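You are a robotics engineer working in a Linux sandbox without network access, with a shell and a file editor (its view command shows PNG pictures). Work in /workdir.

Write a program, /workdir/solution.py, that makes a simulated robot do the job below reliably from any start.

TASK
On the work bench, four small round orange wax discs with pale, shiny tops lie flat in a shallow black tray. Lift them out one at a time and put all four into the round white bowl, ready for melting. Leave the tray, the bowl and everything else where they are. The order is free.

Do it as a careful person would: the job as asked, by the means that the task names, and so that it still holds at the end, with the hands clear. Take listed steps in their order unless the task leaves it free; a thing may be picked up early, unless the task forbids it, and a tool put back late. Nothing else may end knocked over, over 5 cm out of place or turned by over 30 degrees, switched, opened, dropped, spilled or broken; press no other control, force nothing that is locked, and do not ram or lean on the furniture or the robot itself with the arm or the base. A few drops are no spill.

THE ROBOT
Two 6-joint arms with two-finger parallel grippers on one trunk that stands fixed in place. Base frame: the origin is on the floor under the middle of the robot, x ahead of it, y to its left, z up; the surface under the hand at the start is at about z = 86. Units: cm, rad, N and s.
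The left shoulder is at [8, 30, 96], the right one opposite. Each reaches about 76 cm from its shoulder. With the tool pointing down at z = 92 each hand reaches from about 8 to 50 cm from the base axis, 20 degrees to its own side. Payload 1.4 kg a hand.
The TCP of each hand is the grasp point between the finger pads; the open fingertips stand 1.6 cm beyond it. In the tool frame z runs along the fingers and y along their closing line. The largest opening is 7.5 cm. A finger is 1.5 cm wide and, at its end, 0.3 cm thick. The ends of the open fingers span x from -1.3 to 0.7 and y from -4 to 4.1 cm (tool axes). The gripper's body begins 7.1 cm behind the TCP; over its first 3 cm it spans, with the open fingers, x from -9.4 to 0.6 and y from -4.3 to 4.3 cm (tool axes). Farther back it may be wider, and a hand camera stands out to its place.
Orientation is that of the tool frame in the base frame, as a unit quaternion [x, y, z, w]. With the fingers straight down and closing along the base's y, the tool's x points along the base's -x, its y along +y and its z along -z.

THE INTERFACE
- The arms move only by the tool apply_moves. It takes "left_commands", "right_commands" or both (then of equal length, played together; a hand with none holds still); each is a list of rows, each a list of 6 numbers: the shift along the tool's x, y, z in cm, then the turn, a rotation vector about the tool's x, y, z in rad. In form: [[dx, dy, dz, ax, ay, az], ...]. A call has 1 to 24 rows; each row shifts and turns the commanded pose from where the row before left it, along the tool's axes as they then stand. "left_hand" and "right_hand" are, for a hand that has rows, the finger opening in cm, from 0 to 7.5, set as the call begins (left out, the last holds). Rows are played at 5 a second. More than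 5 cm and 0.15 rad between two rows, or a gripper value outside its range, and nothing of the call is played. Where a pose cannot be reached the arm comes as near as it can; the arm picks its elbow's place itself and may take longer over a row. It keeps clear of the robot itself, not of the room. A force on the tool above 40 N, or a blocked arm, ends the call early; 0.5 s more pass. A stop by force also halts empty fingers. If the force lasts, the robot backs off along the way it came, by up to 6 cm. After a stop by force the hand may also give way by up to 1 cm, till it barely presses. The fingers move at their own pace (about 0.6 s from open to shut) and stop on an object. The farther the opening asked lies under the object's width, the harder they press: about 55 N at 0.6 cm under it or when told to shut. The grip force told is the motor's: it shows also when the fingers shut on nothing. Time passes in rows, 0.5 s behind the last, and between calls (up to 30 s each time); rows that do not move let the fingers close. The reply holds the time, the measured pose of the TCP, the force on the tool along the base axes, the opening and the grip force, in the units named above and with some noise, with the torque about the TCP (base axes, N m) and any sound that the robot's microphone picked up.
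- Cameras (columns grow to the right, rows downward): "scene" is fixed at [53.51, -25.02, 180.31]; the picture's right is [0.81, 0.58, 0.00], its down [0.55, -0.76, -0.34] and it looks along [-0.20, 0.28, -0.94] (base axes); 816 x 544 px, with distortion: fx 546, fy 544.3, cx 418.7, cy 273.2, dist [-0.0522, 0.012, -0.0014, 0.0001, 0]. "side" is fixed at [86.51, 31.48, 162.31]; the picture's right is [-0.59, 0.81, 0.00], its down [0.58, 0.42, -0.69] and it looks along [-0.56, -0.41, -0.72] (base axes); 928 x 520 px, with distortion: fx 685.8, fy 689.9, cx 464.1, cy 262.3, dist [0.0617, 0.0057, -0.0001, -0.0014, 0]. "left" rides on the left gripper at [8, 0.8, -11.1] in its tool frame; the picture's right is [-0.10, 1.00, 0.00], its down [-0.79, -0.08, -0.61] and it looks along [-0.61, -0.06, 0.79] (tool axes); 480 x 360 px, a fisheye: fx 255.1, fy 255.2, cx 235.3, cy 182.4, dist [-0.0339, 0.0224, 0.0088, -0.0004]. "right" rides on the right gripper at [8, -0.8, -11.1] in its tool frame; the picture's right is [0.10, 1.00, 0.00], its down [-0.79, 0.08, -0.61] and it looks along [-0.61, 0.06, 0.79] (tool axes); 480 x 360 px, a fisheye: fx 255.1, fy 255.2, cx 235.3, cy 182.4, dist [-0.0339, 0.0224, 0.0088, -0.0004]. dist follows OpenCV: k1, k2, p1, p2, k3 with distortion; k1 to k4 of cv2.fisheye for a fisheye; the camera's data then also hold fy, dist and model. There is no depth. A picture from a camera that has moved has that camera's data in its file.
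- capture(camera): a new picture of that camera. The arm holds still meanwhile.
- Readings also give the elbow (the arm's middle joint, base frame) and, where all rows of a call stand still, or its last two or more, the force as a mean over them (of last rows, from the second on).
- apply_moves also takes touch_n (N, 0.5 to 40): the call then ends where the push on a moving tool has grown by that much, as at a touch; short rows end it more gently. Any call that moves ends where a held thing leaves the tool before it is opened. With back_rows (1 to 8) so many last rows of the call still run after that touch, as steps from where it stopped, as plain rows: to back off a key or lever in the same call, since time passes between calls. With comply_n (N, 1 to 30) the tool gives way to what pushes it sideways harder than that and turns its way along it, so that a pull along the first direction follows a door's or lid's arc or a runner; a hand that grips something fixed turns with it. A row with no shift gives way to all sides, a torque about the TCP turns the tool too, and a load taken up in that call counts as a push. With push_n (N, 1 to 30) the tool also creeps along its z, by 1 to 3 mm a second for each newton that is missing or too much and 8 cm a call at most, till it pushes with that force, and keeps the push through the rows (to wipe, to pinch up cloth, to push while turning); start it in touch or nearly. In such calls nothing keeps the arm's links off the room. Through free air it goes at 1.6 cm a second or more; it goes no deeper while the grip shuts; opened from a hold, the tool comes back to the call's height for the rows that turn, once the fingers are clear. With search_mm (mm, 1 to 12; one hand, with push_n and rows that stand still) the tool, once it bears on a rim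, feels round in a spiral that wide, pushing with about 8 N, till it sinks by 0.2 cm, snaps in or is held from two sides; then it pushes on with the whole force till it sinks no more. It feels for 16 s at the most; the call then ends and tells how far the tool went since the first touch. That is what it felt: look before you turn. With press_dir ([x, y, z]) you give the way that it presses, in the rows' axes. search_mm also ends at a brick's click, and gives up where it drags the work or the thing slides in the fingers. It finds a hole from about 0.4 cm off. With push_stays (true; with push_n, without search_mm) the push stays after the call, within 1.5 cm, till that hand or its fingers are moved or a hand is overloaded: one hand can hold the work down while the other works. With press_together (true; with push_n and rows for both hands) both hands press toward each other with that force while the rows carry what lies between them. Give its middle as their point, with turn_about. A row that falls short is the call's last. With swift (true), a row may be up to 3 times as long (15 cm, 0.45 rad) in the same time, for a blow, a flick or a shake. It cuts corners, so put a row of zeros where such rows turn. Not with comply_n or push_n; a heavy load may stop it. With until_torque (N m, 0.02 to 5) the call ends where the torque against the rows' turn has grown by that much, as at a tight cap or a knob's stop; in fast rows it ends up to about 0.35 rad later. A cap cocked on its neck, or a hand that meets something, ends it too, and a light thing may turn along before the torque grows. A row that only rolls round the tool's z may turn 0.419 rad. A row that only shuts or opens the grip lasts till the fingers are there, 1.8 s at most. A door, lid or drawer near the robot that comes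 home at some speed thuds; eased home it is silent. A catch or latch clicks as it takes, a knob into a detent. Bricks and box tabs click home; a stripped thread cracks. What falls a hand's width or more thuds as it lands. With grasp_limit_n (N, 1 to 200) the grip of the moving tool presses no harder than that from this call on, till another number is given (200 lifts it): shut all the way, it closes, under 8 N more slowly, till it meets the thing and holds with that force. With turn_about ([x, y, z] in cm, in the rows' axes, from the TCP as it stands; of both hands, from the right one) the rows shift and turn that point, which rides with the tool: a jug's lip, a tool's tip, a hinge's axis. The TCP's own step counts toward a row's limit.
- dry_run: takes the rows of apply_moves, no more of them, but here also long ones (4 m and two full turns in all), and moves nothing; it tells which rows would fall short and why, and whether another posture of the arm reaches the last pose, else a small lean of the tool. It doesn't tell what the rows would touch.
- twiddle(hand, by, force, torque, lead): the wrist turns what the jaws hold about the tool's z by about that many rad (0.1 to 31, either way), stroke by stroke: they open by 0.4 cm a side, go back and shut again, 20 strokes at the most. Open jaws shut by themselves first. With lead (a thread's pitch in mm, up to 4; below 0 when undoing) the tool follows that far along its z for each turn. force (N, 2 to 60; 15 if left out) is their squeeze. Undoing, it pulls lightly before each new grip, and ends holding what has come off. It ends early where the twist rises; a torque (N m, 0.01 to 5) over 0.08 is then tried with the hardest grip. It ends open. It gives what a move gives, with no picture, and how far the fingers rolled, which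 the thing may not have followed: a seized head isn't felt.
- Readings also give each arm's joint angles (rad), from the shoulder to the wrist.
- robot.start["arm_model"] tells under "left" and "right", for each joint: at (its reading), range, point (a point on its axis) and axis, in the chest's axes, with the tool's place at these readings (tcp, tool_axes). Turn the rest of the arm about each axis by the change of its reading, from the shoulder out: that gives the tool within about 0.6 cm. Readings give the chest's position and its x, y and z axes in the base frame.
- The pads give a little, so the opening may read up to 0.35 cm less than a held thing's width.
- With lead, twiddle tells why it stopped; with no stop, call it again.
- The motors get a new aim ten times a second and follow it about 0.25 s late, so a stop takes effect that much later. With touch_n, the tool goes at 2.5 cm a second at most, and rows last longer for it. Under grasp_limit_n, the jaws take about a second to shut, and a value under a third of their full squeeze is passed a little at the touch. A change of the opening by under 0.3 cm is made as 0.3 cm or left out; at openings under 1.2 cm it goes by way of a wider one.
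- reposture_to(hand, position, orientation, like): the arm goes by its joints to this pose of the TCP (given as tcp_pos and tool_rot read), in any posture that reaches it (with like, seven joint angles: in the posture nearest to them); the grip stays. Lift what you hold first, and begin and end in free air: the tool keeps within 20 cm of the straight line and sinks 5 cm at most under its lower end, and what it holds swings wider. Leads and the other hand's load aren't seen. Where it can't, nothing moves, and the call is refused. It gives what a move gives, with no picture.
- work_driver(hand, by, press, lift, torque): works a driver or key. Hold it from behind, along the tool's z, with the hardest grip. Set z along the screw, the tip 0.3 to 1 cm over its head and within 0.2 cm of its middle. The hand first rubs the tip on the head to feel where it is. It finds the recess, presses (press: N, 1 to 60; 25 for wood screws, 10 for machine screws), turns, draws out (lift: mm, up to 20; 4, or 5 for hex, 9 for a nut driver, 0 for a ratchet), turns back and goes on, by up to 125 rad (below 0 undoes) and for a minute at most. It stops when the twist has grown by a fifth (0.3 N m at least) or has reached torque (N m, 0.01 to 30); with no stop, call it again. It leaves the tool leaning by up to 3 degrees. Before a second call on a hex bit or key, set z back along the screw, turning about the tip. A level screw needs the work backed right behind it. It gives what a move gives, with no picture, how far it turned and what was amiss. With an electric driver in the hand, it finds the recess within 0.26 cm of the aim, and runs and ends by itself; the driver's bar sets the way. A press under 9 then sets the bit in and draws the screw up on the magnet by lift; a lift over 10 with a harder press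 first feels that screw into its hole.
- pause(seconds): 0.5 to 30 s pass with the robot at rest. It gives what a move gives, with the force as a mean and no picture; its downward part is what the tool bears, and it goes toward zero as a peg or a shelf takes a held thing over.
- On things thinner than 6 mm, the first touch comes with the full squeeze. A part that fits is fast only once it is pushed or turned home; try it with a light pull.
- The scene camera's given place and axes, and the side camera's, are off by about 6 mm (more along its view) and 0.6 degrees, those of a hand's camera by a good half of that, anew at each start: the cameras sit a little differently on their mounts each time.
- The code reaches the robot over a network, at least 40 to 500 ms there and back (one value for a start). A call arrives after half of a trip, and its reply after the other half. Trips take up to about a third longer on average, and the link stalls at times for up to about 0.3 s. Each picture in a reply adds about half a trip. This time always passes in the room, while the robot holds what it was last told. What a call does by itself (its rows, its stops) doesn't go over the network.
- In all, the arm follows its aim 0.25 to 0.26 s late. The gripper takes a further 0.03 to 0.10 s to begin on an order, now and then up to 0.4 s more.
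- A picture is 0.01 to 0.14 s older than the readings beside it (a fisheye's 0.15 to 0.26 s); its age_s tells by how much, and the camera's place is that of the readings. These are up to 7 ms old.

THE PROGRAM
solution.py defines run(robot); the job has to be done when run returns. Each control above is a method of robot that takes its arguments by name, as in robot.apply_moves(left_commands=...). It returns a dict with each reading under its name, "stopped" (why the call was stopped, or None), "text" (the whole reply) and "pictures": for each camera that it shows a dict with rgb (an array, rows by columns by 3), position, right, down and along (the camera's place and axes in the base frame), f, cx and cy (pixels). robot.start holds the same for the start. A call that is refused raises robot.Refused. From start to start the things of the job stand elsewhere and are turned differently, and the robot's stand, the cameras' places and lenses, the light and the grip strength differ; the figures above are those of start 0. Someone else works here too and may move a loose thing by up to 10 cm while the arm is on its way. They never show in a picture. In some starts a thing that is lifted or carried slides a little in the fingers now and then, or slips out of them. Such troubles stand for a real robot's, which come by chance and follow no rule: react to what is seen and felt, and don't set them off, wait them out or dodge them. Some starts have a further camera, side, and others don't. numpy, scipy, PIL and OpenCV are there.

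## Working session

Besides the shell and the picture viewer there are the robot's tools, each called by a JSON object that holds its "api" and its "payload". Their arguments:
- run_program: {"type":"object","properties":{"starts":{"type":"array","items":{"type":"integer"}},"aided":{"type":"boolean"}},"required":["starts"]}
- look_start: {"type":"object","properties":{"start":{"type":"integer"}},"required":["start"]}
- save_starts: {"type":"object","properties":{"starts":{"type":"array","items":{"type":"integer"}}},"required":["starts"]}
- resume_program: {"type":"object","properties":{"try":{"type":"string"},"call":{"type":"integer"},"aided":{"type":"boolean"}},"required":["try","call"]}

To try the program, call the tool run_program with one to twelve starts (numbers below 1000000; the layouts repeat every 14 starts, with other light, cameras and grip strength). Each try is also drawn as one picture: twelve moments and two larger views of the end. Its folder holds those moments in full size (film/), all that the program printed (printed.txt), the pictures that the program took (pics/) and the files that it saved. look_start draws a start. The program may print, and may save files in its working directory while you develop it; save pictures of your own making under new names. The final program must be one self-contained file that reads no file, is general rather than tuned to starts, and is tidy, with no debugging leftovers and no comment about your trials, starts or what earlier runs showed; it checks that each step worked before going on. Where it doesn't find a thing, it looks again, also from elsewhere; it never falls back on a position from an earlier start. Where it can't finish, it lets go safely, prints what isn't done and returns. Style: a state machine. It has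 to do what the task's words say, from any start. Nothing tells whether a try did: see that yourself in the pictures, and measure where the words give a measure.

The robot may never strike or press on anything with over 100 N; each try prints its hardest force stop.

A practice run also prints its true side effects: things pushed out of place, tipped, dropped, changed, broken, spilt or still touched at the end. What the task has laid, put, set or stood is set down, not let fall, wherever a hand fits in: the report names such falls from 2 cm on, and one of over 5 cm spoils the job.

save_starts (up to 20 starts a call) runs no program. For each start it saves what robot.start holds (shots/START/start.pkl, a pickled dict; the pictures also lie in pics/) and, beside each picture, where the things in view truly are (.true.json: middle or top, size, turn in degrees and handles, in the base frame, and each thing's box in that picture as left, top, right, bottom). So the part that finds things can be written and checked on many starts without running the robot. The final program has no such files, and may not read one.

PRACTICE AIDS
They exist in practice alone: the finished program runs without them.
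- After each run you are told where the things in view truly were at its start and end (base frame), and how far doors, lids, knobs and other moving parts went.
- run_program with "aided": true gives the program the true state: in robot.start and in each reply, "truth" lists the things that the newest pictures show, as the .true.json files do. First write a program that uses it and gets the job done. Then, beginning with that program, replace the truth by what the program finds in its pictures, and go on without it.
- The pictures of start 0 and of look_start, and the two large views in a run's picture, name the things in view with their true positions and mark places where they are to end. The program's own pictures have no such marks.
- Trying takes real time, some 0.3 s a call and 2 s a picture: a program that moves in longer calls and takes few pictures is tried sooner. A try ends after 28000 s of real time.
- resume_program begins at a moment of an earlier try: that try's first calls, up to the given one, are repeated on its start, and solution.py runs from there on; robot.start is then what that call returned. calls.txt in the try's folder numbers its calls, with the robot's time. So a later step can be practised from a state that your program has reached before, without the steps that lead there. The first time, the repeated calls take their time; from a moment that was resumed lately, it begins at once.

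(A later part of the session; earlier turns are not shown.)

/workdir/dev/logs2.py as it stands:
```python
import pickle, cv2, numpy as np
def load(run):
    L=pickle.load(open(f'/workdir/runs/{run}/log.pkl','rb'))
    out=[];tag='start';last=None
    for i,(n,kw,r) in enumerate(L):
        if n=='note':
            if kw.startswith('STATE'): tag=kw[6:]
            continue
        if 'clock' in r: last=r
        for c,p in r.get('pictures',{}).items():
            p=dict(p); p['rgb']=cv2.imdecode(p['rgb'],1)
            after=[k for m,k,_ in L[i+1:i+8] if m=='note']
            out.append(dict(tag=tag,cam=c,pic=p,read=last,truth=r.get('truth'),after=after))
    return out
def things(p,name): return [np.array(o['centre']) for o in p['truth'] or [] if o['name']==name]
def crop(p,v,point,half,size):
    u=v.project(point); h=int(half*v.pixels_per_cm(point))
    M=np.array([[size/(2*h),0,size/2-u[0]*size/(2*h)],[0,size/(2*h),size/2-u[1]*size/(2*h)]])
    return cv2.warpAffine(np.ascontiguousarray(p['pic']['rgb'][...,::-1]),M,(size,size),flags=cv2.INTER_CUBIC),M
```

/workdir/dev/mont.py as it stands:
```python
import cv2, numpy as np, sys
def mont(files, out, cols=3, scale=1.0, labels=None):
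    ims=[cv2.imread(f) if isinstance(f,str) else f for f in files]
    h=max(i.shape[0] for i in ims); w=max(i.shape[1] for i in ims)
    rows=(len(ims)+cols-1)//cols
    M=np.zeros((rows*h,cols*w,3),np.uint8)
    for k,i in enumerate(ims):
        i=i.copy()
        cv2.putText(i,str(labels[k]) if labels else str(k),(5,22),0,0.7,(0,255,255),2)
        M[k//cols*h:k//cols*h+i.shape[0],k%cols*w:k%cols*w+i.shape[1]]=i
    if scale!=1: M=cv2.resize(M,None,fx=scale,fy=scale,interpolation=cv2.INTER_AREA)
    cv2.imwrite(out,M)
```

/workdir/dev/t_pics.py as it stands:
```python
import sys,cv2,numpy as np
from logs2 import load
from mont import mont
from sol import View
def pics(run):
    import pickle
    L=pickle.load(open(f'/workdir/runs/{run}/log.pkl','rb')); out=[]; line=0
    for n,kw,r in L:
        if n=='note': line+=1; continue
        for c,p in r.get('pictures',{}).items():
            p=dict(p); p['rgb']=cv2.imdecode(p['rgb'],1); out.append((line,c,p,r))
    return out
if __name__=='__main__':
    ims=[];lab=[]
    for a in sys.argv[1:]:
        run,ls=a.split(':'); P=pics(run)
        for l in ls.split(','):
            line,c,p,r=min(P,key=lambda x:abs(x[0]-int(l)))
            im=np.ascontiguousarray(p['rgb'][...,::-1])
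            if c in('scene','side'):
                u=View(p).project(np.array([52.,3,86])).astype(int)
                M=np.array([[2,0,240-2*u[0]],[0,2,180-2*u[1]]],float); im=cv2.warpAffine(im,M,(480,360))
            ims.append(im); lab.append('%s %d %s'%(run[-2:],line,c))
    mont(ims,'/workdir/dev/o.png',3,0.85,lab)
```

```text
truly, parts that move: tablet drawer slides from 0 (shut) to 330 (open) mm: 0 at the start, 0 to 0 on the way, 0 at the end; battery drawer slides from 0 (shut) to 330 (open) mm: 0 at the start, 0 to 0 on the way, 0 at the end; dental drawer slides from 0 (shut) to 330 (open) mm: 0 at the start, 0 to 0 on the way, 0 at the end; pill crusher lever turns from -75 (shut) to 0 (open) degrees: -75 at the start, -75 to -75 on the way, -75 at the end; battery tester slider slides from 0 (shut) to 14 (open) mm: -0 at the start, -0 to -0 on the way, -0 at the end
Setback in approach: the disc is not where it was
Setback in grip: stopped in row 3 (right hand): the held thing left the tool; the commanded pose is now the measured one
Setback in approach: the fingers don't get in beside the disc
Setback in approach: the disc is not where it was
Setback in approach: the disc is not where it was
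Setback in approach: the disc is not where it was
Setback in approach: the disc is not where it was
Setback in approach: the disc is not where it was
Setback in approach: the disc is not where it was
Setback in approach: the disc is not where it was
Setback in approach: the disc is not where it was
Setback in approach: the disc is not where it was
Setback in approach: the disc is not where it was
Setback in approach: the disc is not where it was
Setback in approach: the fingers don't get in beside the disc
Setback in approach: the disc is not where it was
Setback in approach: the disc is not where it was
Setback in approach: the disc is not where it was
Setback in approach: the disc is not where it was
Setback in approach: the disc is not where it was
Setback in approach: the disc is not where it was
Setback in approach: the disc is not where it was
Setback in approach: the disc is not where it was
Not done: 1 of the 4 discs are not known to be in the bowl.
attempts 30

start 59: the program ran to its end; ended at 314 s after 173 calls; force stops 0; side effects: none; picture: runs/027_start59/film.png
truly, at the start (base frame, cm): wax disc middle [46.3, -17.0, 87.2], turned 90.0 degrees; washing bowl middle [47.2, 24.0, 89.1], turned -177.0 degrees; wax disc middle [46.3, -7.0, 87.2], turned 90.0 degrees; wax disc middle [52.3, -17.0, 87.2], turned 90.0 degrees; wax disc middle [52.3, -7.0, 87.2], turned 90.0 degrees; makeup tray middle [49.3, -12.0, 87.0], turned 90.0 degrees; tablet drawer middle [57.5, -43.6, 72.8], slid to 0.0 (shut 0.0, open 33.0); cleaning cloth middle [50.7, 48.2, 86.3], its own corners [[60.0, 41.6, 86.3], [57.2, 57.1, 86.3], [41.7, 54.6, 86.3], [44.5, 39.1, 86.4]], 100% lying open; pill crusher lever middle [72.0, -36.7, 95.6], turned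 to -75.0 degrees (shut -75.0, open 0.0); pill crusher middle [72.0, -40.5, 88.1], turned 0.0 degrees; saline bottle middle [73.0, -24.0, 91.4], turned -90.0 degrees; saline bottle cap middle [73.0, -24.0, 96.3], turned -90.0 degrees; battery tester slider middle [69.0, -11.5, 88.9], slid to -0.0 (shut 0.0, open 1.4); comb middle [65.3, 27.0, 86.2], turned -94.0 degrees; battery tester middle [67.3, -8.0, 87.5], turned -90.0 degrees; tablet middle [69.2, -52.3, 86.7], turned -90.0 degrees
truly, at the end (base frame, cm): wax disc middle [47.0, 21.5, 87.2], turned 134.0 degrees; washing bowl middle [47.2, 24.0, 89.1], turned -177.0 degrees; wax disc middle [49.7, 24.1, 87.2], turned 125.0 degrees; wax disc middle [47.5, 26.7, 87.8], turned 150.0 degrees; wax disc middle [44.8, 24.6, 87.2], turned 129.0 degrees; cleaning cloth middle [50.7, 48.2, 86.3], its own corners [[60.0, 41.6, 86.3], [57.2, 57.1, 86.3], [41.7, 54.6, 86.3], [44.5, 39.1, 86.4]], 100% lying open; makeup tray middle [49.3, -12.4, 87.0], turned 90.0 degrees; folded glasses middle [55.0, 66.0, 88.1], turned -100.0 degrees; tablet drawer middle [57.5, -43.6, 72.8], slid to 0.0 (shut 0.0, open 33.0); water jug middle [68.3, 46.0, 92.3], turned 90.0 degrees; battery drawer middle [57.5, 51.2, 72.8], slid to 0.0 (shut 0.0, open 33.0); comb middle [65.3, 27.0, 86.2], turned -94.0 degrees; pill crusher lever middle [72.0, -36.7, 95.6], turned to -75.0 degrees (shut -75.0, open 0.0); tablet middle [69.2, -52.3, 86.7], turned -90.0 degrees; pill crusher middle [72.0, -40.5, 88.1], turned 0.0 degrees; tablet middle [69.2, -55.5, 86.7], turned -90.0 degrees
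truly, parts that move: tablet drawer slides from 0 (shut) to 330 (open) mm: 0 at the start, 0 to 0 on the way, 0 at the end; pill crusher lever turns from -75 (shut) to 0 (open) degrees: -75 at the start, -75 to -75 on the way, -75 at the end; battery tester slider slides from 0 (shut) to 14 (open) mm: -0 at the start, -0 to -0 on the way, -0 at the end; battery drawer slides from 0 (shut) to 330 (open) mm: 0 at the start, 0 to 0 on the way, 0 at the end; dental drawer slides from 0 (shut) to 330 (open) mm: 0 at the start, 0 to 0 on the way, 0 at the end
Done: all discs are in the bowl.
attempts 7

start 60: the program ran to its end; ended at 291 s after 177 calls; force stops 0; side effects: none; picture: runs/027_start60/film.png
truly, at the start (base frame, cm): wax disc middle [46.0, -17.0, 87.2], turned 90.0 degrees; washing bowl middle [49.6, 18.6, 89.1], turned -93.0 degrees; wax disc middle [46.0, -7.0, 87.2], turned 90.0 degrees; wax disc middle [52.0, -17.0, 87.2], turned 90.0 degrees; wax disc middle [52.0, -7.0, 87.2], turned 90.0 degrees; makeup tray middle [49.0, -12.0, 87.0], turned 90.0 degrees; cleaning cloth middle [50.7, 48.2, 86.3], its own corners [[60.0, 41.6, 86.3], [57.2, 57.1, 86.3], [41.7, 54.6, 86.3], [44.5, 39.1, 86.4]], 100% lying open; tablet drawer middle [57.5, -43.6, 72.8], slid to 0.0 (shut 0.0, open 33.0); pill crusher lever middle [72.0, -36.7, 95.6], turned to -75.0 degrees (shut -75.0, open 0.0); pill crusher middle [72.0, -40.5, 88.1], turned 0.0 degrees; saline bottle middle [73.0, -24.0, 91.4], turned -90.0 degrees; comb middle [65.0, 27.0, 86.2], turned -94.0 degrees; battery tester slider middle [68.7, -11.5, 88.9], slid to -0.0 (shut 0.0, open 1.4); saline bottle cap middle [73.0, -24.0, 96.3], turned -90.0 degrees; battery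 tester middle [67.0, -8.0, 87.5], turned -90.0 degrees; tablet middle [69.2, -52.3, 86.7], turned -90.0 degrees
truly, at the end (base frame, cm): wax disc middle [50.0, 21.1, 87.2], turned 136.0 degrees; washing bowl middle [49.6, 18.6, 89.1], turned -93.0 degrees; wax disc middle [52.0, 17.9, 87.2], turned 117.0 degrees; wax disc middle [49.1, 16.0, 87.6], turned 127.0 degrees; wax disc middle [47.0, 18.7, 87.2], turned 125.0 degrees; cleaning cloth middle [50.7, 48.2, 86.3], its own corners [[60.0, 41.6, 86.3], [57.2, 57.1, 86.3], [41.7, 54.6, 86.3], [44.5, 39.1, 86.4]], 100% lying open; folded glasses middle [55.0, 66.0, 88.1], turned -100.0 degrees; makeup tray middle [49.9, -12.1, 87.0], turned 88.0 degrees; tablet drawer middle [57.5, -43.6, 72.8], slid to 0.0 (shut 0.0, open 33.0); water jug middle [68.0, 46.0, 92.3], turned 90.0 degrees; comb middle [65.0, 27.0, 86.2], turned -94.0 degrees; battery drawer middle [57.5, 51.2, 72.8], slid to 0.0 (shut 0.0, open 33.0); pill crusher lever middle [72.0, -36.7, 95.6], turned to -75.0 degrees (shut -75.0, open 0.0); pill crusher middle [72.0, -40.5, 88.1], turned 0.0 degrees; second monday morning lid middle [46.1, -79.6, 88.1], turned to -0.0 degrees (shut 0.0, open 115.0)
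truly, parts that move: tablet drawer slides from 0 (shut) to 330 (open) mm: 0 at the start, 0 to 0 on the way, 0 at the end; pill crusher lever turns from -75 (shut) to 0 (open) degrees: -75 at the start, -75 to -75 on the way, -75 at the end; battery tester slider slides from 0 (shut) to 14 (open) mm: -0 at the start, -0 to -0 on the way, -0 at the end; battery drawer slides from 0 (shut) to 330 (open) mm: 0 at the start, 0 to 0 on the way, 0 at the end; dental drawer slides from 0 (shut) to 330 (open) mm: 0 at the start, 0 to 0 on the way, 0 at the end; second monday morning lid turns from 0 (shut) to 115 (open) degrees: -0 at the start, -0 to -0 on the way, -0 at the end
Setback in approach: the disc is not where it was
Done: all discs are in the bowl.
attempts 8

start 61: the program ran to its end; ended at 285 s after 157 calls; force stops 0; side effects: none; picture: runs/027_start61/film.png
truly, at the start (base frame, cm): wax disc middle [45.2, -12.0, 87.2], turned 90.0 degrees; washing bowl middle [50.2, 22.7, 89.1], turned -84.0 degrees; wax disc middle [45.2, -2.0, 87.2], turned 90.0 degrees; wax disc middle [51.2, -12.0, 87.2], turned 90.0 degrees; wax disc middle [51.2, -2.0, 87.2], turned 90.0 degrees; makeup tray middle [48.2, -7.0, 87.0], turned 90.0 degrees; tablet drawer middle [57.5, -38.6, 72.8], slid to 0.0 (shut 0.0, open 33.0); cleaning cloth middle [50.7, 53.2, 86.3], its own corners [[60.0, 46.6, 86.3], [57.2, 62.1, 86.3], [41.7, 59.6, 86.3], [44.5, 44.1, 86.4]], 100% lying open; pill crusher middle [72.0, -35.5, 88.1], turned 0.0 degrees; pill crusher lever middle [72.0, -31.7, 95.6], turned to -75.0 degrees (shut -75.0, open 0.0); comb middle [64.2, 32.0, 86.2], turned -94.0 degrees; saline bottle middle [73.0, -19.0, 91.4], turned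 -90.0 degrees; tablet middle [69.2, -50.5, 86.7], turned -90.0 degrees; saline bottle cap middle [73.0, -19.0, 96.3], turned -90.0 degrees; battery tester slider middle [67.9, -6.5, 88.9], slid to -0.0 (shut 0.0, open 1.4); tablet dish middle [71.0, -50.5, 86.6], turned -90.0 degrees
truly, at the end (base frame, cm): wax disc middle [50.3, 20.2, 87.2], turned 125.0 degrees; washing bowl middle [50.2, 22.7, 89.1], turned -84.0 degrees; wax disc middle [52.6, 23.2, 87.2], turned 115.0 degrees; wax disc middle [50.9, 24.9, 88.0], turned 136.0 degrees; wax disc middle [48.0, 23.1, 87.2], turned 116.0 degrees; cleaning cloth middle [50.7, 53.2, 86.3], its own corners [[60.0, 46.6, 86.3], [57.2, 62.1, 86.3], [41.7, 59.6, 86.3], [44.5, 44.1, 86.4]], 100% lying open; comb middle [64.2, 32.0, 86.2], turned -94.0 degrees; tablet drawer middle [57.5, -38.6, 72.8], slid to 0.0 (shut 0.0, open 33.0); water jug middle [67.2, 51.0, 92.3], turned 90.0 degrees; second monday morning lid middle [46.1, -74.6, 88.1], turned to -0.0 degrees (shut 0.0, open 115.0); makeup tray middle [48.4, -6.3, 87.0], turned 89.0 degrees; folded glasses middle [55.0, 71.0, 88.1], turned -100.0 degrees; battery drawer middle [57.5, 56.2, 72.8], slid to 0.0 (shut 0.0, open 33.0); second tuesday morning lid middle [46.3, -77.4, 88.1], turned to -0.0 degrees (shut 0.0, open 115.0); tablet middle [69.2, -50.5, 86.7], turned -90.0 degrees; pill crusher lever middle [72.0, -31.7, 95.6], turned to -75.0 degrees (shut -75.0, open 0.0)
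truly, parts that move: tablet drawer slides from 0 (shut) to 330 (open) mm: 0 at the start, 0 to 0 on the way, 0 at the end; pill crusher lever turns from -75 (shut) to 0 (open) degrees: -75 at the start, -75 to -75 on the way, -75 at the end; battery tester slider slides from 0 (shut) to 14 (open) mm: -0 at the start, -0 to -0 on the way, -0 at the end; battery drawer slides from 0 (shut) to 330 (open) mm: 0 at the start, 0 to 0 on the way, 0 at the end; dental drawer slides from 0 (shut) to 330 (open) mm: 0 at the start, 0 to 0 on the way, 0 at the end; second monday morning lid turns from 0 (shut) to 115 (open) degrees: -0 at the start, -0 to -0 on the way, -0 at the end; second tuesday morning lid turns from 0 (shut) to 115 (open) degrees: -0 at the start, -0 to -0 on the way, -0 at the end
Setback in approach: the disc is not where it was
Done: all discs are in the bowl.
attempts 7

start 62: the program ran to its end; ended at 386 s after 197 calls; force stops 0; side effects: none; picture: runs/027_start62/film.png
truly, at the start (base frame, cm): wax disc middle [50.0, -18.5, 87.2], turned 90.0 degrees; washing bowl middle [51.1, 13.4, 89.1], turned -18.0 degrees; wax disc middle [50.0, -8.5, 87.2], turned 90.0 degrees; wax disc middle [56.0, -18.5, 87.2], turned 90.0 degrees; wax disc middle [56.0, -8.5, 87.2], turned 90.0 degrees; makeup tray middle [53.0, -13.5, 87.0], turned 90.0 degrees; tablet drawer middle [57.5, -38.6, 72.8], slid to 0.0 (shut 0.0, open 33.0); cleaning cloth middle [50.7, 53.2, 86.3], its own corners [[60.0, 46.6, 86.3], [57.2, 62.1, 86.3], [41.7, 59.6, 86.3], [44.5, 44.1, 86.4]], 100% lying open; comb middle [69.0, 25.5, 86.2], turned -94.0 degrees; dental drawer middle [57.5, 8.5, 72.8], slid to 0.0 (shut 0.0, open 33.0); pill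 crusher middle [72.0, -35.5, 88.1], turned 0.0 degrees; pill crusher lever middle [72.0, -31.7, 95.6], turned to -75.0 degrees (shut -75.0, open 0.0); tablet middle [69.2, -47.3, 86.7], turned -90.0 degrees; saline bottle middle [73.0, -19.0, 91.4], turned -90.0 degrees; water jug middle [72.0, 44.5, 92.3], turned 90.0 degrees; tablet middle [69.2, -50.5, 86.7], turned -90.0 degrees
truly, at the end (base frame, cm): wax disc middle [52.0, 15.9, 87.2], turned 138.0 degrees; washing bowl middle [51.1, 13.5, 89.1], turned -19.0 degrees; wax disc middle [53.4, 12.4, 87.2], turned 112.0 degrees; wax disc middle [49.4, 11.8, 88.1], turned 130.0 degrees; wax disc middle [48.7, 14.1, 87.2], turned 111.0 degrees; cleaning cloth middle [50.7, 53.2, 86.3], its own corners [[60.0, 46.6, 86.3], [57.2, 62.1, 86.3], [41.7, 59.6, 86.3], [44.5, 44.1, 86.4]], 100% lying open; makeup tray middle [53.6, -13.8, 87.0], turned 89.0 degrees; tablet drawer middle [57.5, -38.6, 72.8], slid to 0.0 (shut 0.0, open 33.0); second monday morning lid middle [46.1, -74.6, 88.1], turned to -0.0 degrees (shut 0.0, open 115.0); folded glasses middle [55.0, 71.0, 88.1], turned -100.0 degrees; battery drawer middle [57.5, 56.2, 72.8], slid to 0.0 (shut 0.0, open 33.0); tablet middle [69.2, -47.3, 86.7], turned -90.0 degrees; tablet middle [69.2, -50.5, 86.7], turned -90.0 degrees; water jug middle [72.0, 44.5, 92.3], turned 90.0 degrees; pill crusher lever middle [72.0, -31.7, 95.6], turned to -75.0 degrees (shut -75.0, open 0.0); second tuesday morning lid middle [46.3, -77.4, 88.1], turned to -0.0 degrees (shut 0.0, open 115.0)
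truly, parts that move: tablet drawer slides from 0 (shut) to 330 (open) mm: 0 at the start, 0 to 0 on the way, 0 at the end; dental drawer slides from 0 (shut) to 330 (open) mm: 0 at the start, 0 to 0 on the way, 0 at the end; pill crusher lever turns from -75 (shut) to 0 (open) degrees: -75 at the start, -75 to -75 on the way, -75 at the end; battery tester slider slides from 0 (shut) to 14 (open) mm: -0 at the start, -0 to -0 on the way, -0 at the end; battery drawer slides from 0 (shut) to 330 (open) mm: 0 at the start, 0 to 0 on the way, 0 at the end; second monday morning lid turns from 0 (shut) to 115 (open) degrees: -0 at the start, -0 to -0 on the way, -0 at the end; second tuesday morning lid turns from 0 (shut) to 115 (open) degrees: -0 at the start, -0 to -0 on the way, -0 at the end
Done: all discs are in the bowl.
attempts 8

start 63: the program ran to its end; ended at 362 s after 200 calls; force stops 0; side effects: none; picture: runs/027_start63/film.png
truly, at the start (base frame, cm): wax disc middle [50.0, -17.4, 87.2], turned 90.0 degrees; washing bowl middle [48.9, 22.8, 89.1], turned -79.0 degrees; wax disc middle [50.0, -7.4, 87.2], turned 90.0 degrees; wax disc middle [56.0, -17.4, 87.2], turned 90.0 degrees; wax disc middle [56.0, -7.4, 87.2], turned 90.0 degrees; makeup tray middle [53.0, -12.4, 87.0], turned 90.0 degrees; tablet drawer middle [57.5, -38.6, 72.8], slid to 0.0 (shut 0.0, open 33.0); cleaning cloth middle [50.7, 53.2, 86.3], its own corners [[60.0, 46.6, 86.3], [57.2, 62.1, 86.3], [41.7, 59.6, 86.3], [44.5, 44.1, 86.4]], 100% lying open; pill crusher middle [72.0, -35.5, 88.1], turned 0.0 degrees; pill crusher lever middle [72.0, -31.7, 95.6], turned to -75.0 degrees (shut -75.0, open 0.0); tablet middle [69.2, -47.3,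 86.7], turned -90.0 degrees; saline bottle middle [73.0, -19.0, 91.4], turned -90.0 degrees; tablet middle [69.2, -50.5, 86.7], turned -90.0 degrees; saline bottle cap middle [73.0, -19.0, 96.3], turned -90.0 degrees; tablet middle [72.8, -47.3, 86.7], turned -90.0 degrees; tablet dish middle [71.0, -50.5, 86.6], turned -90.0 degrees
truly, at the end (base frame, cm): wax disc middle [48.3, 20.4, 87.2], turned 128.0 degrees; washing bowl middle [48.9, 22.8, 89.1], turned -79.0 degrees; wax disc middle [51.3, 22.7, 87.2], turned 125.0 degrees; wax disc middle [49.0, 25.3, 88.0], turned 129.0 degrees; wax disc middle [46.7, 23.9, 87.2], turned 127.0 degrees; cleaning cloth middle [50.7, 53.2, 86.3], its own corners [[60.0, 46.6, 86.3], [57.2, 62.1, 86.3], [41.7, 59.6, 86.3], [44.5, 44.1, 86.4]], 100% lying open; tablet drawer middle [57.5, -38.6, 72.8], slid to 0.0 (shut 0.0, open 33.0); makeup tray middle [53.1, -12.2, 87.0], turned 89.0 degrees; second monday morning lid middle [46.1, -74.6, 88.1], turned to -0.0 degrees (shut 0.0, open 115.0); battery drawer middle [57.5, 56.2, 72.8], slid to 0.0 (shut 0.0, open 33.0); folded glasses middle [55.0, 71.0, 88.1], turned -100.0 degrees; tablet middle [69.2, -47.3, 86.7], turned -90.0 degrees; second tuesday morning lid middle [46.3, -77.4, 88.1], turned to -0.0 degrees (shut 0.0, open 115.0); tablet middle [69.2, -50.5, 86.7], turned -90.0 degrees; comb middle [69.0, 26.6, 86.2], turned -94.0 degrees; water jug middle [72.0, 45.6, 92.3], turned 90.0 degrees
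truly, parts that move: tablet drawer slides from 0 (shut) to 330 (open) mm: 0 at the start, 0 to 0 on the way, 0 at the end; pill crusher lever turns from -75 (shut) to 0 (open) degrees: -75 at the start, -75 to -75 on the way, -75 at the end; battery tester slider slides from 0 (shut) to 14 (open) mm: -0 at the start, -0 to -0 on the way, -0 at the end; battery drawer slides from 0 (shut) to 330 (open) mm: 0 at the start, 0 to 0 on the way, 0 at the end; dental drawer slides from 0 (shut) to 330 (open) mm: 0 at the start, 0 to 0 on the way, 0 at the end; second monday morning lid turns from 0 (shut) to 115 (open) degrees: -0 at the start, -0 to -0 on the way, -0 at the end; second tuesday morning lid turns from 0 (shut) to 115 (open) degrees: -0 at the start, -0 to -0 on the way, -0 at the end
Done: all discs are in the bowl.
attempts 8

start 64: the program ran to its end; ended at 451 s after 221 calls; force stops 0; side effects: none; picture: runs/027_start64/film.png
truly, at the start (base frame, cm): wax disc middle [50.0, -18.3, 87.2], turned 90.0 degrees; washing bowl middle [53.6, 19.6, 89.1], turned -104.0 degrees; wax disc middle [50.0, -8.3, 87.2], turned 90.0 degrees; wax disc middle [56.0, -18.3, 87.2], turned 90.0 degrees; wax disc middle [56.0, -8.3, 87.2], turned 90.0 degrees; makeup tray middle [53.0, -13.3, 87.0], turned 90.0 degrees; tablet drawer middle [57.5, -38.6, 72.8], slid to 0.0 (shut 0.0, open 33.0); cleaning cloth middle [50.7, 53.2, 86.3], its own corners [[60.0, 46.6, 86.3], [57.2, 62.1, 86.3], [41.7, 59.6, 86.3], [44.5, 44.1, 86.4]], 100% lying open; comb middle [69.0, 25.7, 86.2], turned -94.0 degrees; dental drawer middle [57.5, 8.5, 72.8], slid to 0.0 (shut 0.0, open 33.0); pill crusher middle [72.0, -35.5, 88.1], turned 0.0 degrees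; pill crusher lever middle [72.0, -31.7, 95.6], turned to -75.0 degrees (shut -75.0, open 0.0); tablet middle [69.2, -47.3, 86.7], turned -90.0 degrees; saline bottle middle [73.0, -19.0, 91.4], turned -90.0 degrees; battery drawer middle [57.5, 56.2, 72.8], slid to 0.0 (shut 0.0, open 33.0); water jug middle [72.0, 44.7, 92.3], turned 90.0 degrees
truly, at the end (base frame, cm): wax disc middle [54.4, 22.0, 87.2], turned 107.0 degrees; washing bowl middle [53.6, 19.6, 89.1], turned -104.0 degrees; wax disc middle [55.8, 18.4, 87.2], turned 122.0 degrees; wax disc middle [52.2, 17.8, 88.0], turned 133.0 degrees; wax disc middle [51.1, 20.1, 87.2], turned 124.0 degrees; cleaning cloth middle [50.7, 53.2, 86.3], its own corners [[60.0, 46.6, 86.3], [57.2, 62.1, 86.3], [41.7, 59.6, 86.3], [44.5, 44.1, 86.4]], 100% lying open; makeup tray middle [53.7, -13.4, 87.0], turned 89.0 degrees; tablet drawer middle [57.5, -38.6, 72.8], slid to 0.0 (shut 0.0, open 33.0); second monday morning lid middle [46.1, -74.6, 88.1], turned to -0.0 degrees (shut 0.0, open 115.0); folded glasses middle [55.0, 71.0, 88.1], turned -100.0 degrees; tablet middle [69.2, -47.3, 86.7], turned -90.0 degrees; second tuesday morning lid middle [46.3, -77.4, 88.1], turned to -0.0 degrees (shut 0.0, open 115.0); tablet middle [69.2, -50.5, 86.7], turned -90.0 degrees; water jug middle [72.0, 44.7, 92.3], turned 90.0 degrees; pill crusher lever middle [72.0, -31.7, 95.6], turned to -75.0 degrees (shut -75.0, open 0.0); tablet middle [69.2, -53.7, 86.7], turned -90.0 degrees
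truly, parts that move: tablet drawer slides from 0 (shut) to 330 (open) mm: 0 at the start, 0 to 0 on the way, 0 at the end; dental drawer slides from 0 (shut) to 330 (open) mm: 0 at the start, 0 to 0 on the way, 0 at the end; pill crusher lever turns from -75 (shut) to 0 (open) degrees: -75 at the start, -75 to -75 on the way, -75 at the end; battery drawer slides from 0 (shut) to 330 (open) mm: 0 at the start, 0 to 0 on the way, 0 at the end; battery tester slider slides from 0 (shut) to 14 (open) mm: -0 at the start, -0 to -0 on the way, -0 at the end; second monday morning lid turns from 0 (shut) to 115 (open) degrees: -0 at the start, -0 to -0 on the way, -0 at the end; second tuesday morning lid turns from 0 (shut) to 115 (open) degrees: -0 at the start, -0 to -0 on the way, -0 at the end
Setback in carry: stopped in row 10 (left hand): the held thing left the tool; the commanded pose is now the measured one
Done: all discs are in the bowl.
attempts 9

start 65: the program ran to its end; ended at 295 s after 176 calls; force stops 0; side effects: none; picture: runs/027_start65/film.png
truly, at the start (base frame, cm): wax disc middle [45.0, -17.7, 87.2], turned 90.0 degrees; washing bowl middle [47.5, 17.7, 89.1], turned 148.0 degrees; wax disc middle [45.0, -7.7, 87.2], turned 90.0 degrees; wax disc middle [51.0, -17.7, 87.2], turned 90.0 degrees; wax disc middle [51.0, -7.7, 87.2], turned 90.0 degrees; makeup tray middle [48.0, -12.7, 87.0], turned 90.0 degrees; cleaning cloth middle [45.7, 53.2, 86.3], its own corners [[55.0, 46.6, 86.3], [52.2, 62.1, 86.3], [36.7, 59.6, 86.3], [39.5, 44.1, 86.4]], 100% lying open; tablet drawer middle [52.5, -38.6, 72.8], slid to 0.0 (shut 0.0, open 33.0); comb middle [64.0, 26.3, 86.2], turned -94.0 degrees; dental drawer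 middle [52.5, 8.5, 72.8], slid to 0.0 (shut 0.0, open 33.0); pill crusher middle [67.0, -35.5, 88.1], turned 0.0 degrees; pill crusher lever middle [67.0, -31.7, 95.6], turned to -75.0 degrees (shut -75.0, open 0.0); battery drawer middle [52.5, 56.2, 72.8], slid to 0.0 (shut 0.0, open 33.0); saline bottle middle [68.0, -19.0, 91.4], turned -90.0 degrees; tablet middle [64.2, -50.5, 86.7], turned -90.0 degrees; water jug middle [67.0, 45.3, 92.3], turned 90.0 degrees
truly, at the end (base frame, cm): wax disc middle [48.7, 19.9, 87.2], turned 125.0 degrees; washing bowl middle [47.5, 17.7, 89.1], turned 148.0 degrees; wax disc middle [49.5, 16.2, 87.2], turned 122.0 degrees; wax disc middle [49.0, 19.6, 88.8], turned 135.0 degrees; wax disc middle [45.2, 18.3, 87.2], turned 122.0 degrees; cleaning cloth middle [45.7, 53.2, 86.3], its own corners [[55.0, 46.6, 86.3], [52.2, 62.1, 86.3], [36.7, 59.6, 86.3], [39.5, 44.1, 86.4]], 100% lying open; tablet drawer middle [52.5, -38.6, 72.8], slid to 0.0 (shut 0.0, open 33.0); makeup tray middle [48.6, -12.8, 87.0], turned 89.0 degrees; second monday morning lid middle [41.1, -74.6, 88.1], turned to -0.0 degrees (shut 0.0, open 115.0); folded glasses middle [50.0, 71.0, 88.1], turned -100.0 degrees; water jug middle [67.0, 45.3, 92.3], turned 90.0 degrees; pill crusher lever middle [67.0, -31.7, 95.6], turned to -75.0 degrees (shut -75.0, open 0.0); comb middle [64.0, 26.3, 86.2], turned -94.0 degrees; pill crusher middle [67.0, -35.5, 88.1], turned 0.0 degrees; tablet dish middle [66.0, -50.5, 86.6], turned -90.0 degrees; second tuesday morning lid middle [41.3, -77.4, 88.1], turned to -0.0 degrees (shut 0.0, open 115.0)
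truly, parts that move: tablet drawer slides from 0 (shut) to 330 (open) mm: 0 at the start, 0 to 0 on the way, 0 at the end; dental drawer slides from 0 (shut) to 330 (open) mm: 0 at the start, 0 to 0 on the way, 0 at the end; pill crusher lever turns from -75 (shut) to 0 (open) degrees: -75 at the start, -75 to -75 on the way, -75 at the end; battery drawer slides from 0 (shut) to 330 (open) mm: 0 at the start, 0 to 0 on the way, 0 at the end; battery tester slider slides from 0 (shut) to 14 (open) mm: -0 at the start, -0 to -0 on the way, -0 at the end; second monday morning lid turns from 0 (shut) to 115 (open) degrees: -0 at the start, -0 to -0 on the way, -0 at the end; second tuesday morning lid turns from 0 (shut) to 115 (open) degrees: -0 at the start, -0 to -0 on the way, -0 at the end
Done: all discs are in the bowl.
attempts 7

start 66: the program ran to its end; ended at 268 s after 137 calls; force stops 0; side effects: none; picture: runs/027_start66/film.png
truly, at the start (base frame, cm): wax disc middle [40.5, -12.0, 87.2], turned 90.0 degrees; washing bowl middle [44.4, 31.0, 89.1], turned 33.0 degrees; wax disc middle [40.5, -2.0, 87.2], turned 90.0 degrees; wax disc middle [46.5, -12.0, 87.2], turned 90.0 degrees; wax disc middle [46.5, -2.0, 87.2], turned 90.0 degrees; tablet drawer middle [52.5, -38.6, 72.8], slid to 0.0 (shut 0.0, open 33.0); makeup tray middle [43.5, -7.0, 87.0], turned 90.0 degrees; cleaning cloth middle [45.7, 53.2, 86.3], its own corners [[55.0, 46.6, 86.3], [52.2, 62.1, 86.3], [36.7, 59.6, 86.3], [39.5, 44.1, 86.4]], 100% lying open; pill crusher middle [67.0, -35.5, 88.1], turned 0.0 degrees; pill crusher lever middle [67.0, -31.7, 95.6], turned to -75.0 degrees (shut -75.0, open 0.0); comb middle [59.5, 32.0, 86.2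], turned -94.0 degrees; tablet middle [64.2, -47.3, 86.7], turned -90.0 degrees; saline bottle middle [68.0, -19.0, 91.4], turned -90.0 degrees; saline bottle cap middle [68.0, -19.0, 96.3], turned -90.0 degrees; tablet middle [64.2, -50.5, 86.7], turned -90.0 degrees; tablet middle [67.8, -47.3, 86.7], turned -90.0 degrees
truly, at the end (base frame, cm): wax disc middle [44.3, 28.5, 87.2], turned 132.0 degrees; washing bowl middle [44.4, 31.0, 89.1], turned 33.0 degrees; wax disc middle [46.7, 31.4, 87.2], turned 134.0 degrees; wax disc middle [44.9, 33.2, 88.0], turned 154.0 degrees; wax disc middle [42.0, 31.5, 87.2], turned 146.0 degrees; cleaning cloth middle [45.7, 53.2, 86.3], its own corners [[55.0, 46.6, 86.3], [52.2, 62.1, 86.3], [36.7, 59.6, 86.3], [39.5, 44.1, 86.4]], 100% lying open; comb middle [59.5, 32.0, 86.2], turned -94.0 degrees; tablet drawer middle [52.5, -38.6, 72.8], slid to 0.0 (shut 0.0, open 33.0); water jug middle [62.5, 51.0, 92.3], turned 90.0 degrees; tablet middle [64.2, -47.3, 86.7], turned -90.0 degrees; tablet middle [64.2, -50.5, 86.7], turned -90.0 degrees; pill crusher lever middle [67.0, -31.7, 95.6], turned to -75.0 degrees (shut -75.0, open 0.0); second monday morning lid middle [41.1, -74.6, 88.1], turned to -0.0 degrees (shut 0.0, open 115.0); folded glasses middle [50.0, 71.0, 88.1], turned -100.0 degrees; battery drawer middle [52.5, 56.2, 72.8], slid to 0.0 (shut 0.0, open 33.0); makeup tray middle [43.9, -6.7, 87.0], turned 89.0 degrees
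truly, parts that move: tablet drawer slides from 0 (shut) to 330 (open) mm: 0 at the start, 0 to 0 on the way, 0 at the end; pill crusher lever turns from -75 (shut) to 0 (open) degrees: -75 at the start, -75 to -75 on the way, -75 at the end; battery tester slider slides from 0 (shut) to 14 (open) mm: -0 at the start, -0 to -0 on the way, -0 at the end; second monday morning lid turns from 0 (shut) to 115 (open) degrees: -0 at the start, -0 to -0 on the way, -0 at the end; battery drawer slides from 0 (shut) to 330 (open) mm: 0 at the start, 0 to 0 on the way, 0 at the end; dental drawer slides from 0 (shut) to 330 (open) mm: 0 at the start, 0 to 0 on the way, 0 at the end
Setback in approach: the disc is not where it was
Done: all discs are in the bowl.
attempts 6
```

```bash
cd /workdir/dev && python3 t_sum2.py 027_start58 | head -16 | cut -c1-150; grep -n "truth" ../runs/027_start58/trace.txt | sed -n 1,16p | cut -c1-150
```

```text
== 027_start58

24 r [55.0,-12.7,87.2] b31.6 18.0 0 room 4.1 lean 8 >B dz0.1 | l15 w3.71 dz0.1 BLK
80 l [50.8,0.1,86.8] b18.8 22.0 0 room 4.7 lean 8 q.73 q.05
115 r [50.8,0.1,86.8] b8.5 84.2 45 room 1.3 lean 40 >T q.58 q.42 dz0.0 LOST
172 r [61.1,-12.9,87.2] b23.1 30.0 0 room 5.0 lean 8 >T dz0.1 | l28 w3.69 dz-0.0
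227 l [54.2,-9.6,87.2] b18.2 39.0 0 room 4.0 lean 8 q.75 dz0.0 | l39 w3.68 BOWL dz0.1
292 r [55.2,-22.9,87.2] b31.5 10.0 0 room 4.1 lean 8 >T dz-0.0 | l11 w3.67 dz0.1
343 l [54.2,-9.2,87.2] b17.8 34.0 0 room 3.9 lean 8 q.84 dz0.0 | l38 w3.67 BOWL dz-0.1
407 r [61.3,-23.2,87.2] b33.0 23.0 0 room 5.1 lean 8 >T dz0.1 | l23 w3.67 dz0.2
460 l [54.6,-9.4,87.2] b18.0 35.0 0 room 4.0 lean 8 q.83 dz0.1 | l39 w3.69 BOWL dz-0.0
541 r [51.7,2.0,86.8] b6.5 90.2 0 room 5.5 lean 8 >T q.66 q.72 BLK
595 r [51.7,2.0,86.8] b6.5 95.2 0 room 5.5 lean 8 >T q.70 q.76
646 r [51.7,2.0,86.8] b6.5 61.1 0 room 5.4 lean 8 shove [-0.8 3.5 0. ] q.69 q.77
697 r [51.7,2.0,86.8] b6.5 76.1 0 room 5.6 lean 8 shove [-1.0 -3.4 -0. ] q.66 q.46
748 r [51.7,2.0,86.8] b6.5 71.1 0 room 5.4 lean 8 shove [-0.1 -3.6 -0. ] q.69 q.78
1:   truth make[58.0,-17.7,87.0]y90 wash[52.5,18.8,89.1] wax [55.0,-22.7,87.2] wax [55.0,-12.7,87.2] wax [61.0,-22.7,87.2] wax [61.0,-12.7,87.2]
11:   truth make[58.0,-17.7,87.0]y90 wash[52.5,18.8,89.1] wax [55.0,-22.7,87.2] wax [55.0,-12.7,87.2] wax [61.0,-22.7,87.2] wax [61.0,-12.7,87.2]
29:   truth make[58.0,-17.7,87.0]y90 wash[52.5,18.8,89.1] wax [55.0,-22.7,87.2] wax [55.0,-12.7,87.2] wax [61.0,-22.7,87.2] wax [61.0,-12.7,87.2]
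34:   truth make[58.0,-17.7,87.0]y90 wash[52.5,18.8,89.1] wax [55.0,-22.7,87.2] wax [55.0,-12.7,87.2] wax [61.0,-22.7,87.2] wax [61.0,-12.7,87.2]
40:   truth make[58.0,-17.7,87.0]y90 wash[52.5,18.8,89.1] wax [55.0,-22.7,87.2] wax [55.0,-12.7,87.2] wax [61.0,-22.7,87.2] wax [61.0,-12.7,87.2]
68:   truth make[58.1,-17.9,87.0]y90 wash[52.5,18.8,89.1] wax [55.1,-22.9,87.2] wax [50.8,0.1,86.8] wax [61.1,-22.9,87.2] wax [61.1,-12.9,87.2]
85:   truth make[58.1,-17.9,87.0]y90 wash[52.0,10.3,89.4]t5 wax [55.1,-22.9,87.2] wax [50.8,0.1,86.8] wax [61.1,-22.9,87.2] wax [61.1,-12.9,87.2]
92:   truth make[58.1,-17.9,87.0]y90 wash[52.0,6.9,91.3]t47 wax [55.1,-22.9,87.2] wax [50.8,0.1,86.8] wax [61.1,-22.9,87.2] wax [61.1,-12.9,87.2]
102:   truth make[58.1,-17.9,87.0]y90 wash[52.3,8.5,89.1] wax [55.1,-22.9,87.2] wax [50.8,0.1,86.8] wax [61.1,-22.9,87.2] wax [61.1,-12.9,87.2]
120:   truth make[58.1,-17.9,87.0]y90 wash[52.3,8.5,89.1] wax [55.1,-22.9,87.2] wax [50.8,0.1,86.8] wax [61.1,-22.9,87.2] wax [61.1,-12.9,87.2]
125:   truth make[58.1,-17.9,87.0]y90 wash[52.3,8.5,89.1] wax [55.1,-22.9,87.2] wax [50.8,0.1,86.8] wax [61.1,-22.9,87.2] wax [61.1,-12.9,87.2]
131:   truth make[58.1,-17.9,87.0]y90 wash[52.3,8.5,89.1] wax [55.1,-22.9,87.2] wax [50.8,0.1,86.8] wax [61.1,-22.9,87.2] wax [61.1,-12.9,87.2]
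139:   truth make[58.1,-17.9,87.0]y90 wash[52.3,8.5,89.1] wax [55.1,-22.9,87.2] wax [50.8,0.1,86.8] wax [61.1,-22.9,87.2] wax [61.1,-12.9,87.2]
158:   truth make[58.1,-17.9,87.0]y90 wash[52.3,8.5,89.1] wax [55.1,-22.9,87.2] wax [51.7,2.0,86.8] wax [61.1,-22.9,87.2] wax [61.1,-12.9,87.2]
177:   truth make[58.1,-17.9,87.0]y90 wash[52.3,8.5,89.1] wax [55.1,-22.9,87.2] wax [51.7,2.0,86.8] wax [61.1,-22.9,87.2] wax [61.1,-12.9,87.2]
182:   truth make[58.1,-17.9,87.0]y90 wash[52.3,8.5,89.1] wax [55.1,-22.9,87.2] wax [51.7,2.0,86.8] wax [61.1,-22.9,87.2] wax [61.1,-12.9,87.2]
```

```bash
cd /workdir/dev && sed -n 48,112p ../runs/027_start58/trace.txt | grep -v "^cand\|^spots\|^fit\|truth" | cut -c1-140
```

```text
mv r 30.20 tip [ 54.62 -12.5   86.62] lag [0.18 0.17 1.37] tilt 15.29 w 4.60 0.00 F [ 0.8 -0.4  4.4]  
down [0.03 0.07 0.08]
mv r 34.10 tip [ 54.58 -12.37  86.58] lag [0.14 0.29 1.33] tilt 15.23 w 3.71 12.00 F [-5.4 -2.5  1.5]  
GRIP right tilt 15.23 rel [ 0.46 -0.19 -0.04] roll 0.15 w 3.71
STATE relay
mv r 36.50 tip [ 54.57 -12.39  89.41] lag [ 0.03 -0.01 -1.04] tilt 16.74 w 3.71 11.40 F [9.  3.9 1.1]  
mv r 39.00 tip [50.46  0.22 90.6 ] lag [-0.01 -0.13  0.15] tilt 22.63 w 3.71 11.40 F [-4.6 -4.4 -1.6]  
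mv r 41.30 tip [50.53  0.54 88.27] lag [0.02 0.04 0.67] tilt 21.84 w 3.71 11.80 F [ 0.2 -0.5  1.4]  
mv r 43.00 tip [50.43  0.34 87.17] lag [-0.02  0.03  0.27] tilt 20.73 w 3.71 12.00 F [-0.5  0.2  1.2]  
mv r 44.70 tip [50.63  0.42 86.83] lag [0.13 0.1  0.63] tilt 20.47 w 3.71 12.00 F [-0.6  0.9  0.6]  
mv r 46.20 tip [50.49  0.38 86.39] lag [0.14 0.13 0.67] tilt 19.73 w 3.71 11.60 F [-1.4 -1.6  2. ]  
down [0.01 0.03 0.14]
mv r 47.90 tip [50.5   0.42 86.38] lag [0.14 0.16 1.36] tilt 19.51 w 3.71 12.40 F [6.4 4.1 5.8]  
stop BLOCKED 1.99 0.69 1.36
mv r 49.20 tip [50.53  0.35 86.39] lag [0.16 0.09 0.78] tilt 19.59 w 3.71 11.80 F [-0.7 -0.2  3.6]  
STATE withdraw
mv r 51.10 tip [50.62  0.24 86.42] lag [ 0.25 -0.02  0.81] tilt 19.64 w 4.60 0.00 F [1.  1.8 3.7]  
mv r 53.80 tip [50.6   0.28 95.  ] lag [-0.01  0.06 -0.6 ] tilt 25.38 w 4.60 0.00 F [11.   7.9  3.2]  
mv r 57.50 tip [ 30.15 -40.03  97.63] lag [ 0.16 -0.02  0.03] tilt 15.02 w 4.60 0.00 F [ 2.4 -1.5  0.9]  
STATE survey
bowl [52.18 19.15 92.16] 0.62
scale 100.27
tray [ 57.67 -18.16  86.4 ] 89.75 0.99
survey [ 43.87 -13.93 184.68] [52.18 19.15 92.16] out [[ 54.62 -23.12  86.4 ] [ 60.62 -23.12  86.4 ] [ 60.75 -13.12  86.4 ] [ 50.5    0.12  
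STATE choose
choose left [50.5   0.12 86.  ] 22.00 0 room 4.76 lean 8   
STATE approach
mv l 62.50 tip [50.62  0.19 95.65] lag [0.1  0.06 0.05] tilt 29.19 w 4.60 0.00 F [-5.7  3.7 -3.8]  
mv l 65.50 tip [50.56  0.05 92.47] lag [ 0.39 -0.18  1.91] tilt 27.03 w 4.60 0.60 F [0.7 1.  3.2]  
disc [51.78 -1.87 86.86] d [ 1.28 -2.    0.86] axis [-3.43  1.85] q 0.73
mv l 71.00 tip [51.29 -1.3  88.56] lag [0.27 0.17 1.22] tilt 27.14 w 4.60 0.20 F [-0.9  0.8  2.8]  
disc [50.13 -0.86 89.01] d [-1.65  1.02  2.14] axis [-0.27 -0.39] q 0.05
STATE withdraw
mv l 74.60 tip [51.37 -1.14 94.89] lag [ 0.1   0.14 -0.7 ] tilt 31.12 w 4.60 0.10 F [10.1 -5.8  2.6]  
mv l 78.50 tip [29.97 40.09 97.37] lag [-0.02  0.09 -0.23] tilt 15.08 w 4.60 0.00 F [2.6 0.4 0.2]  
STATE survey
bowl [52.16  8.66 92.16] 0.57
scale 100.30
tray [ 57.67 -18.17  86.4 ] 89.71 0.99
```

```bash
cd /workdir/dev && grep -c ">B" /dev/null; for r in $(ls ../runs | grep "^02[27]"); do echo -n "${r##*t}:$(python3 t_sum2.py $r | grep -c '>B') "; done; echo; python3 - <<'E'
import glob,re,numpy as np
G=[];Lg=[]
for f in sorted(sum([glob.glob(f'../runs/{r}_*/trace.txt') for r in ('011','015','016','021','022','023','024','026','027')],[])):
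    L=open(f).read().split('\n'); st=''
    for i,l in enumerate(L):
        if l.startswith('STATE'): st=l.split()[1]; k=0
        if l.startswith('GRIP'): t=l.split(); G.append((float(t[3]),float(t[-1])))
        if st=='approach' and l.startswith('mv'):
            k+=1
            if k in(2,3): Lg.append((float(re.search(r'lag \[([^\]]*)\]',l).group(1).split()[2]),f[8:-10],i+1))
G=np.array(G)
for lo,hi in((0,15),(15,25),(25,31),(31,35),(35,38),(38,60)):
    m=(G[:,0]>=lo)&(G[:,0]<hi); print(lo,hi,m.sum(),np.sort(G[m,1])[:4])
print(len(Lg),sorted(Lg)[-12:])
E
```

```text
0
41:0 42:0 43:0 44:4 45:0 46:0 47:0 48:0 49:0 50:0 51:0 52:0 55:0 56:0 57:0 58:1 59:0 60:0 61:0 62:0 63:0 64:0 65:0 66:0 
0 15 111 [3.63 3.64 3.65 3.65]
15 25 148 [3.54 3.55 3.57 3.58]
25 31 75 [3.51 3.58 3.64 3.64]
31 35 22 [3.63 3.64 3.66 3.66]
35 38 6 [3.67 3.67 3.67 3.69]
38 60 3 [3.67 3.68 3.69]
800 [(1.16, '027_start58', 1317), (1.21, '027_start58', 1016), (1.22, '027_start58', 91), (1.24, '027_start58', 958), (1.27, '027_start58', 1222), (1.32, '027_start58', 1577), (1.36, '027_start58', 914), (1.44, '027_start58', 708), (1.46, '027_start58', 864), (1.54, '027_start58', 1324), (1.55, '027_start58', 965), (1.91, '027_start58', 84)]
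```

```bash
cd /workdir/dev && python3 t_pics.py 027_start58:68,85,92,102,120,158
```

```text
(no output)
```

View /workdir/dev/o.png

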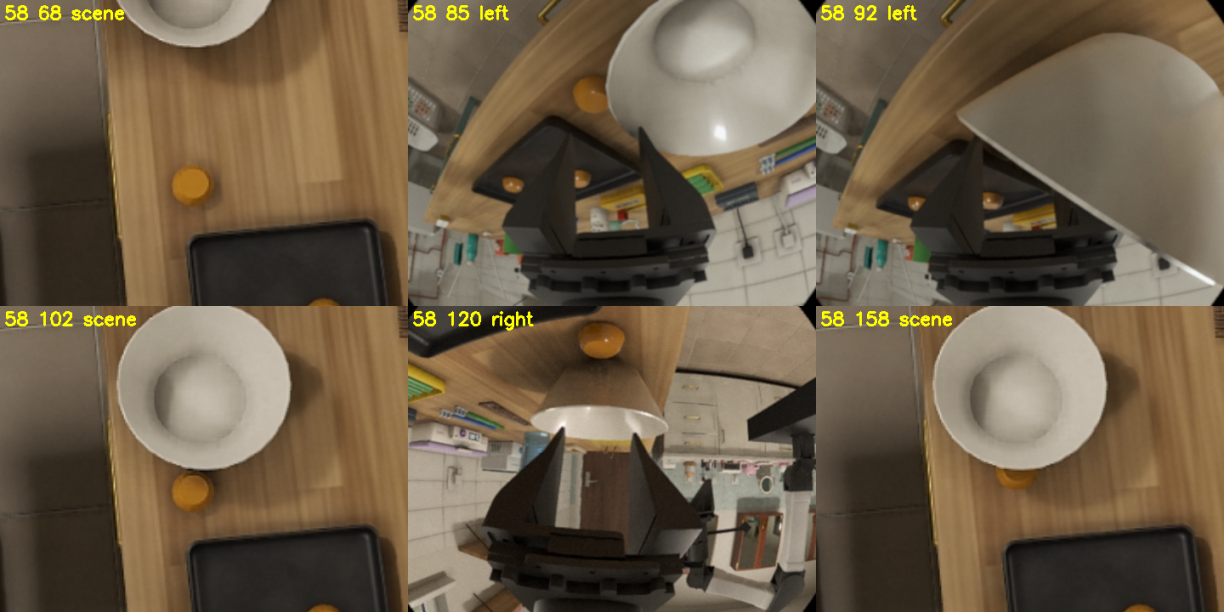

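```bash
cd /workdir/dev && grep -n "^bowl\|^survey" ../runs/027_start58/trace.txt | sed -n '1,6p;20,32p' | cut -c1-130; python3 - <<'E'
import glob,re,numpy as np
for f in sorted(sum([glob.glob(f'../runs/{r}_*/trace.txt') for r in ('011','015','016','021','022','026','027')],[])):
    L=open(f).read().split('\n'); st=''; q={'survey':[],'line_up':[],'carry':[]}
    for i,l in enumerate(L):
        if l.startswith('STATE'): st=l.split()[1]
        if l.startswith('bowl'): q[st].append(float(l.split()[-1]))
    m=[min(v) for v in q.values()]
    if min(m)<0.75: print(f[8:-10],m)
E
```

```text
12:bowl [52.18 19.14 92.16] 0.62
22:survey [ 43.87 -13.93 184.68] [52.18 19.14 92.16] out [[ 60.62 -23.    86.4 ] [ 54.5  -23.    86.4 ] [ 60.62 -12.88  86.4 ] [ 5
69:bowl [52.18 19.15 92.16] 0.62
79:survey [ 43.87 -13.93 184.68] [52.18 19.15 92.16] out [[ 54.62 -23.12  86.4 ] [ 60.62 -23.12  86.4 ] [ 60.75 -13.12  86.4 ] [ 5
103:bowl [52.16  8.66 92.16] 0.57
113:survey [ 43.87 -13.93 184.68] [52.16  8.66 92.16] out [[ 54.62 -23.12  86.4 ] [ 60.62 -23.25  86.4 ] [ 60.75 -13.12  86.4 ] [ 
383:bowl [52.77  7.68 92.7 ] 0.81
397:bowl [52.15  8.65 92.15] 0.53
405:survey [ 43.87 -13.93 184.68] [52.15  8.65 92.15] out [[ 60.88 -23.5   86.4 ]] in [[54.   7.9 86.4] [50.4 10.1 86.4]]
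451:bowl [52.14  8.65 92.15] 0.54
459:survey [ 43.87 -13.93 184.68] [52.14  8.65 92.15] out [[54.25 -9.62 86.4 ]] in [[53.99  7.9  86.4 ] [50.39 10.1  86.4 ]]
492:bowl [52.14  8.99 92.14] 0.51
497:bowl [52.57  7.64 93.19] 0.92
500:bowl [52.44  7.26 92.9 ] 0.86
514:bowl [52.13  8.64 92.15] 0.56
519:survey [ 43.87 -13.93 184.68] [52.13  8.64 92.15] out [] in [[53.98  7.89 86.4 ] [50.38 10.29 86.4 ] [49.58  7.49 86.4 ]]
521:bowl [51.57  8.28 92.07] 0.99
524:survey [ 70.22  41.1  169.78] [51.57  8.28 92.07] out [] in [[53.42  7.73 86.4 ] [50.22  9.73 86.4 ] [49.22  6.93 86.4 ]]
530:bowl [52.43  8.16 92.06] 0.82
011_start1 [0.99, 0.69, 0.99]
011_start10 [1.0, 0.67, 1.0]
011_start11 [1.0, 0.69, 1.0]
011_start13 [1.0, 0.7, 0.61]
011_start3 [1.0, 0.74, 1.0]
011_start6 [1.0, 0.71, 1.0]
011_start7 [1.0, 0.71, 1.0]
011_start8 [0.65, 0.66, 0.55]
011_start9 [1.0, 0.72, 1.0]
015_start16 [0.69, 0.69, 1.0]
015_start17 [1.0, 0.64, 1.0]
015_start18 [1.0, 0.74, 0.82]
015_start20 [1.0, 0.74, 1.0]
016_start16 [1.0, 0.67, 0.62]
016_start21 [1.0, 0.7, 1.0]
016_start26 [1.0, 0.71, 1.0]
016_start30 [1.0, 0.74, 0.72]
021_start40 [1.0, 0.71, 1.0]
022_start42 [1.0, 0.75, 0.45]
022_start43 [1.0, 0.72, 1.0]
022_start44 [1.0, 0.65, 0.78]
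022_start45 [0.74, 0.71, 0.78]
022_start46 [0.89, 0.67, 0.97]
022_start47 [1.0, 0.69, 1.0]
022_start49 [1.0, 0.69, 1.0]
022_start51 [1.0, 0.69, 0.89]
022_start52 [0.82, 0.72, 0.72]
027_start56 [1.0, 0.8, 0.66]
027_start57 [1.0, 0.79, 0.68]
027_start58 [0.53, 0.81, 0.51]
027_start60 [1.0, 0.79, 0.73]
027_start62 [1.0, 0.78, 0.55]
027_start64 [1.0, 0.79, 0.74]
```

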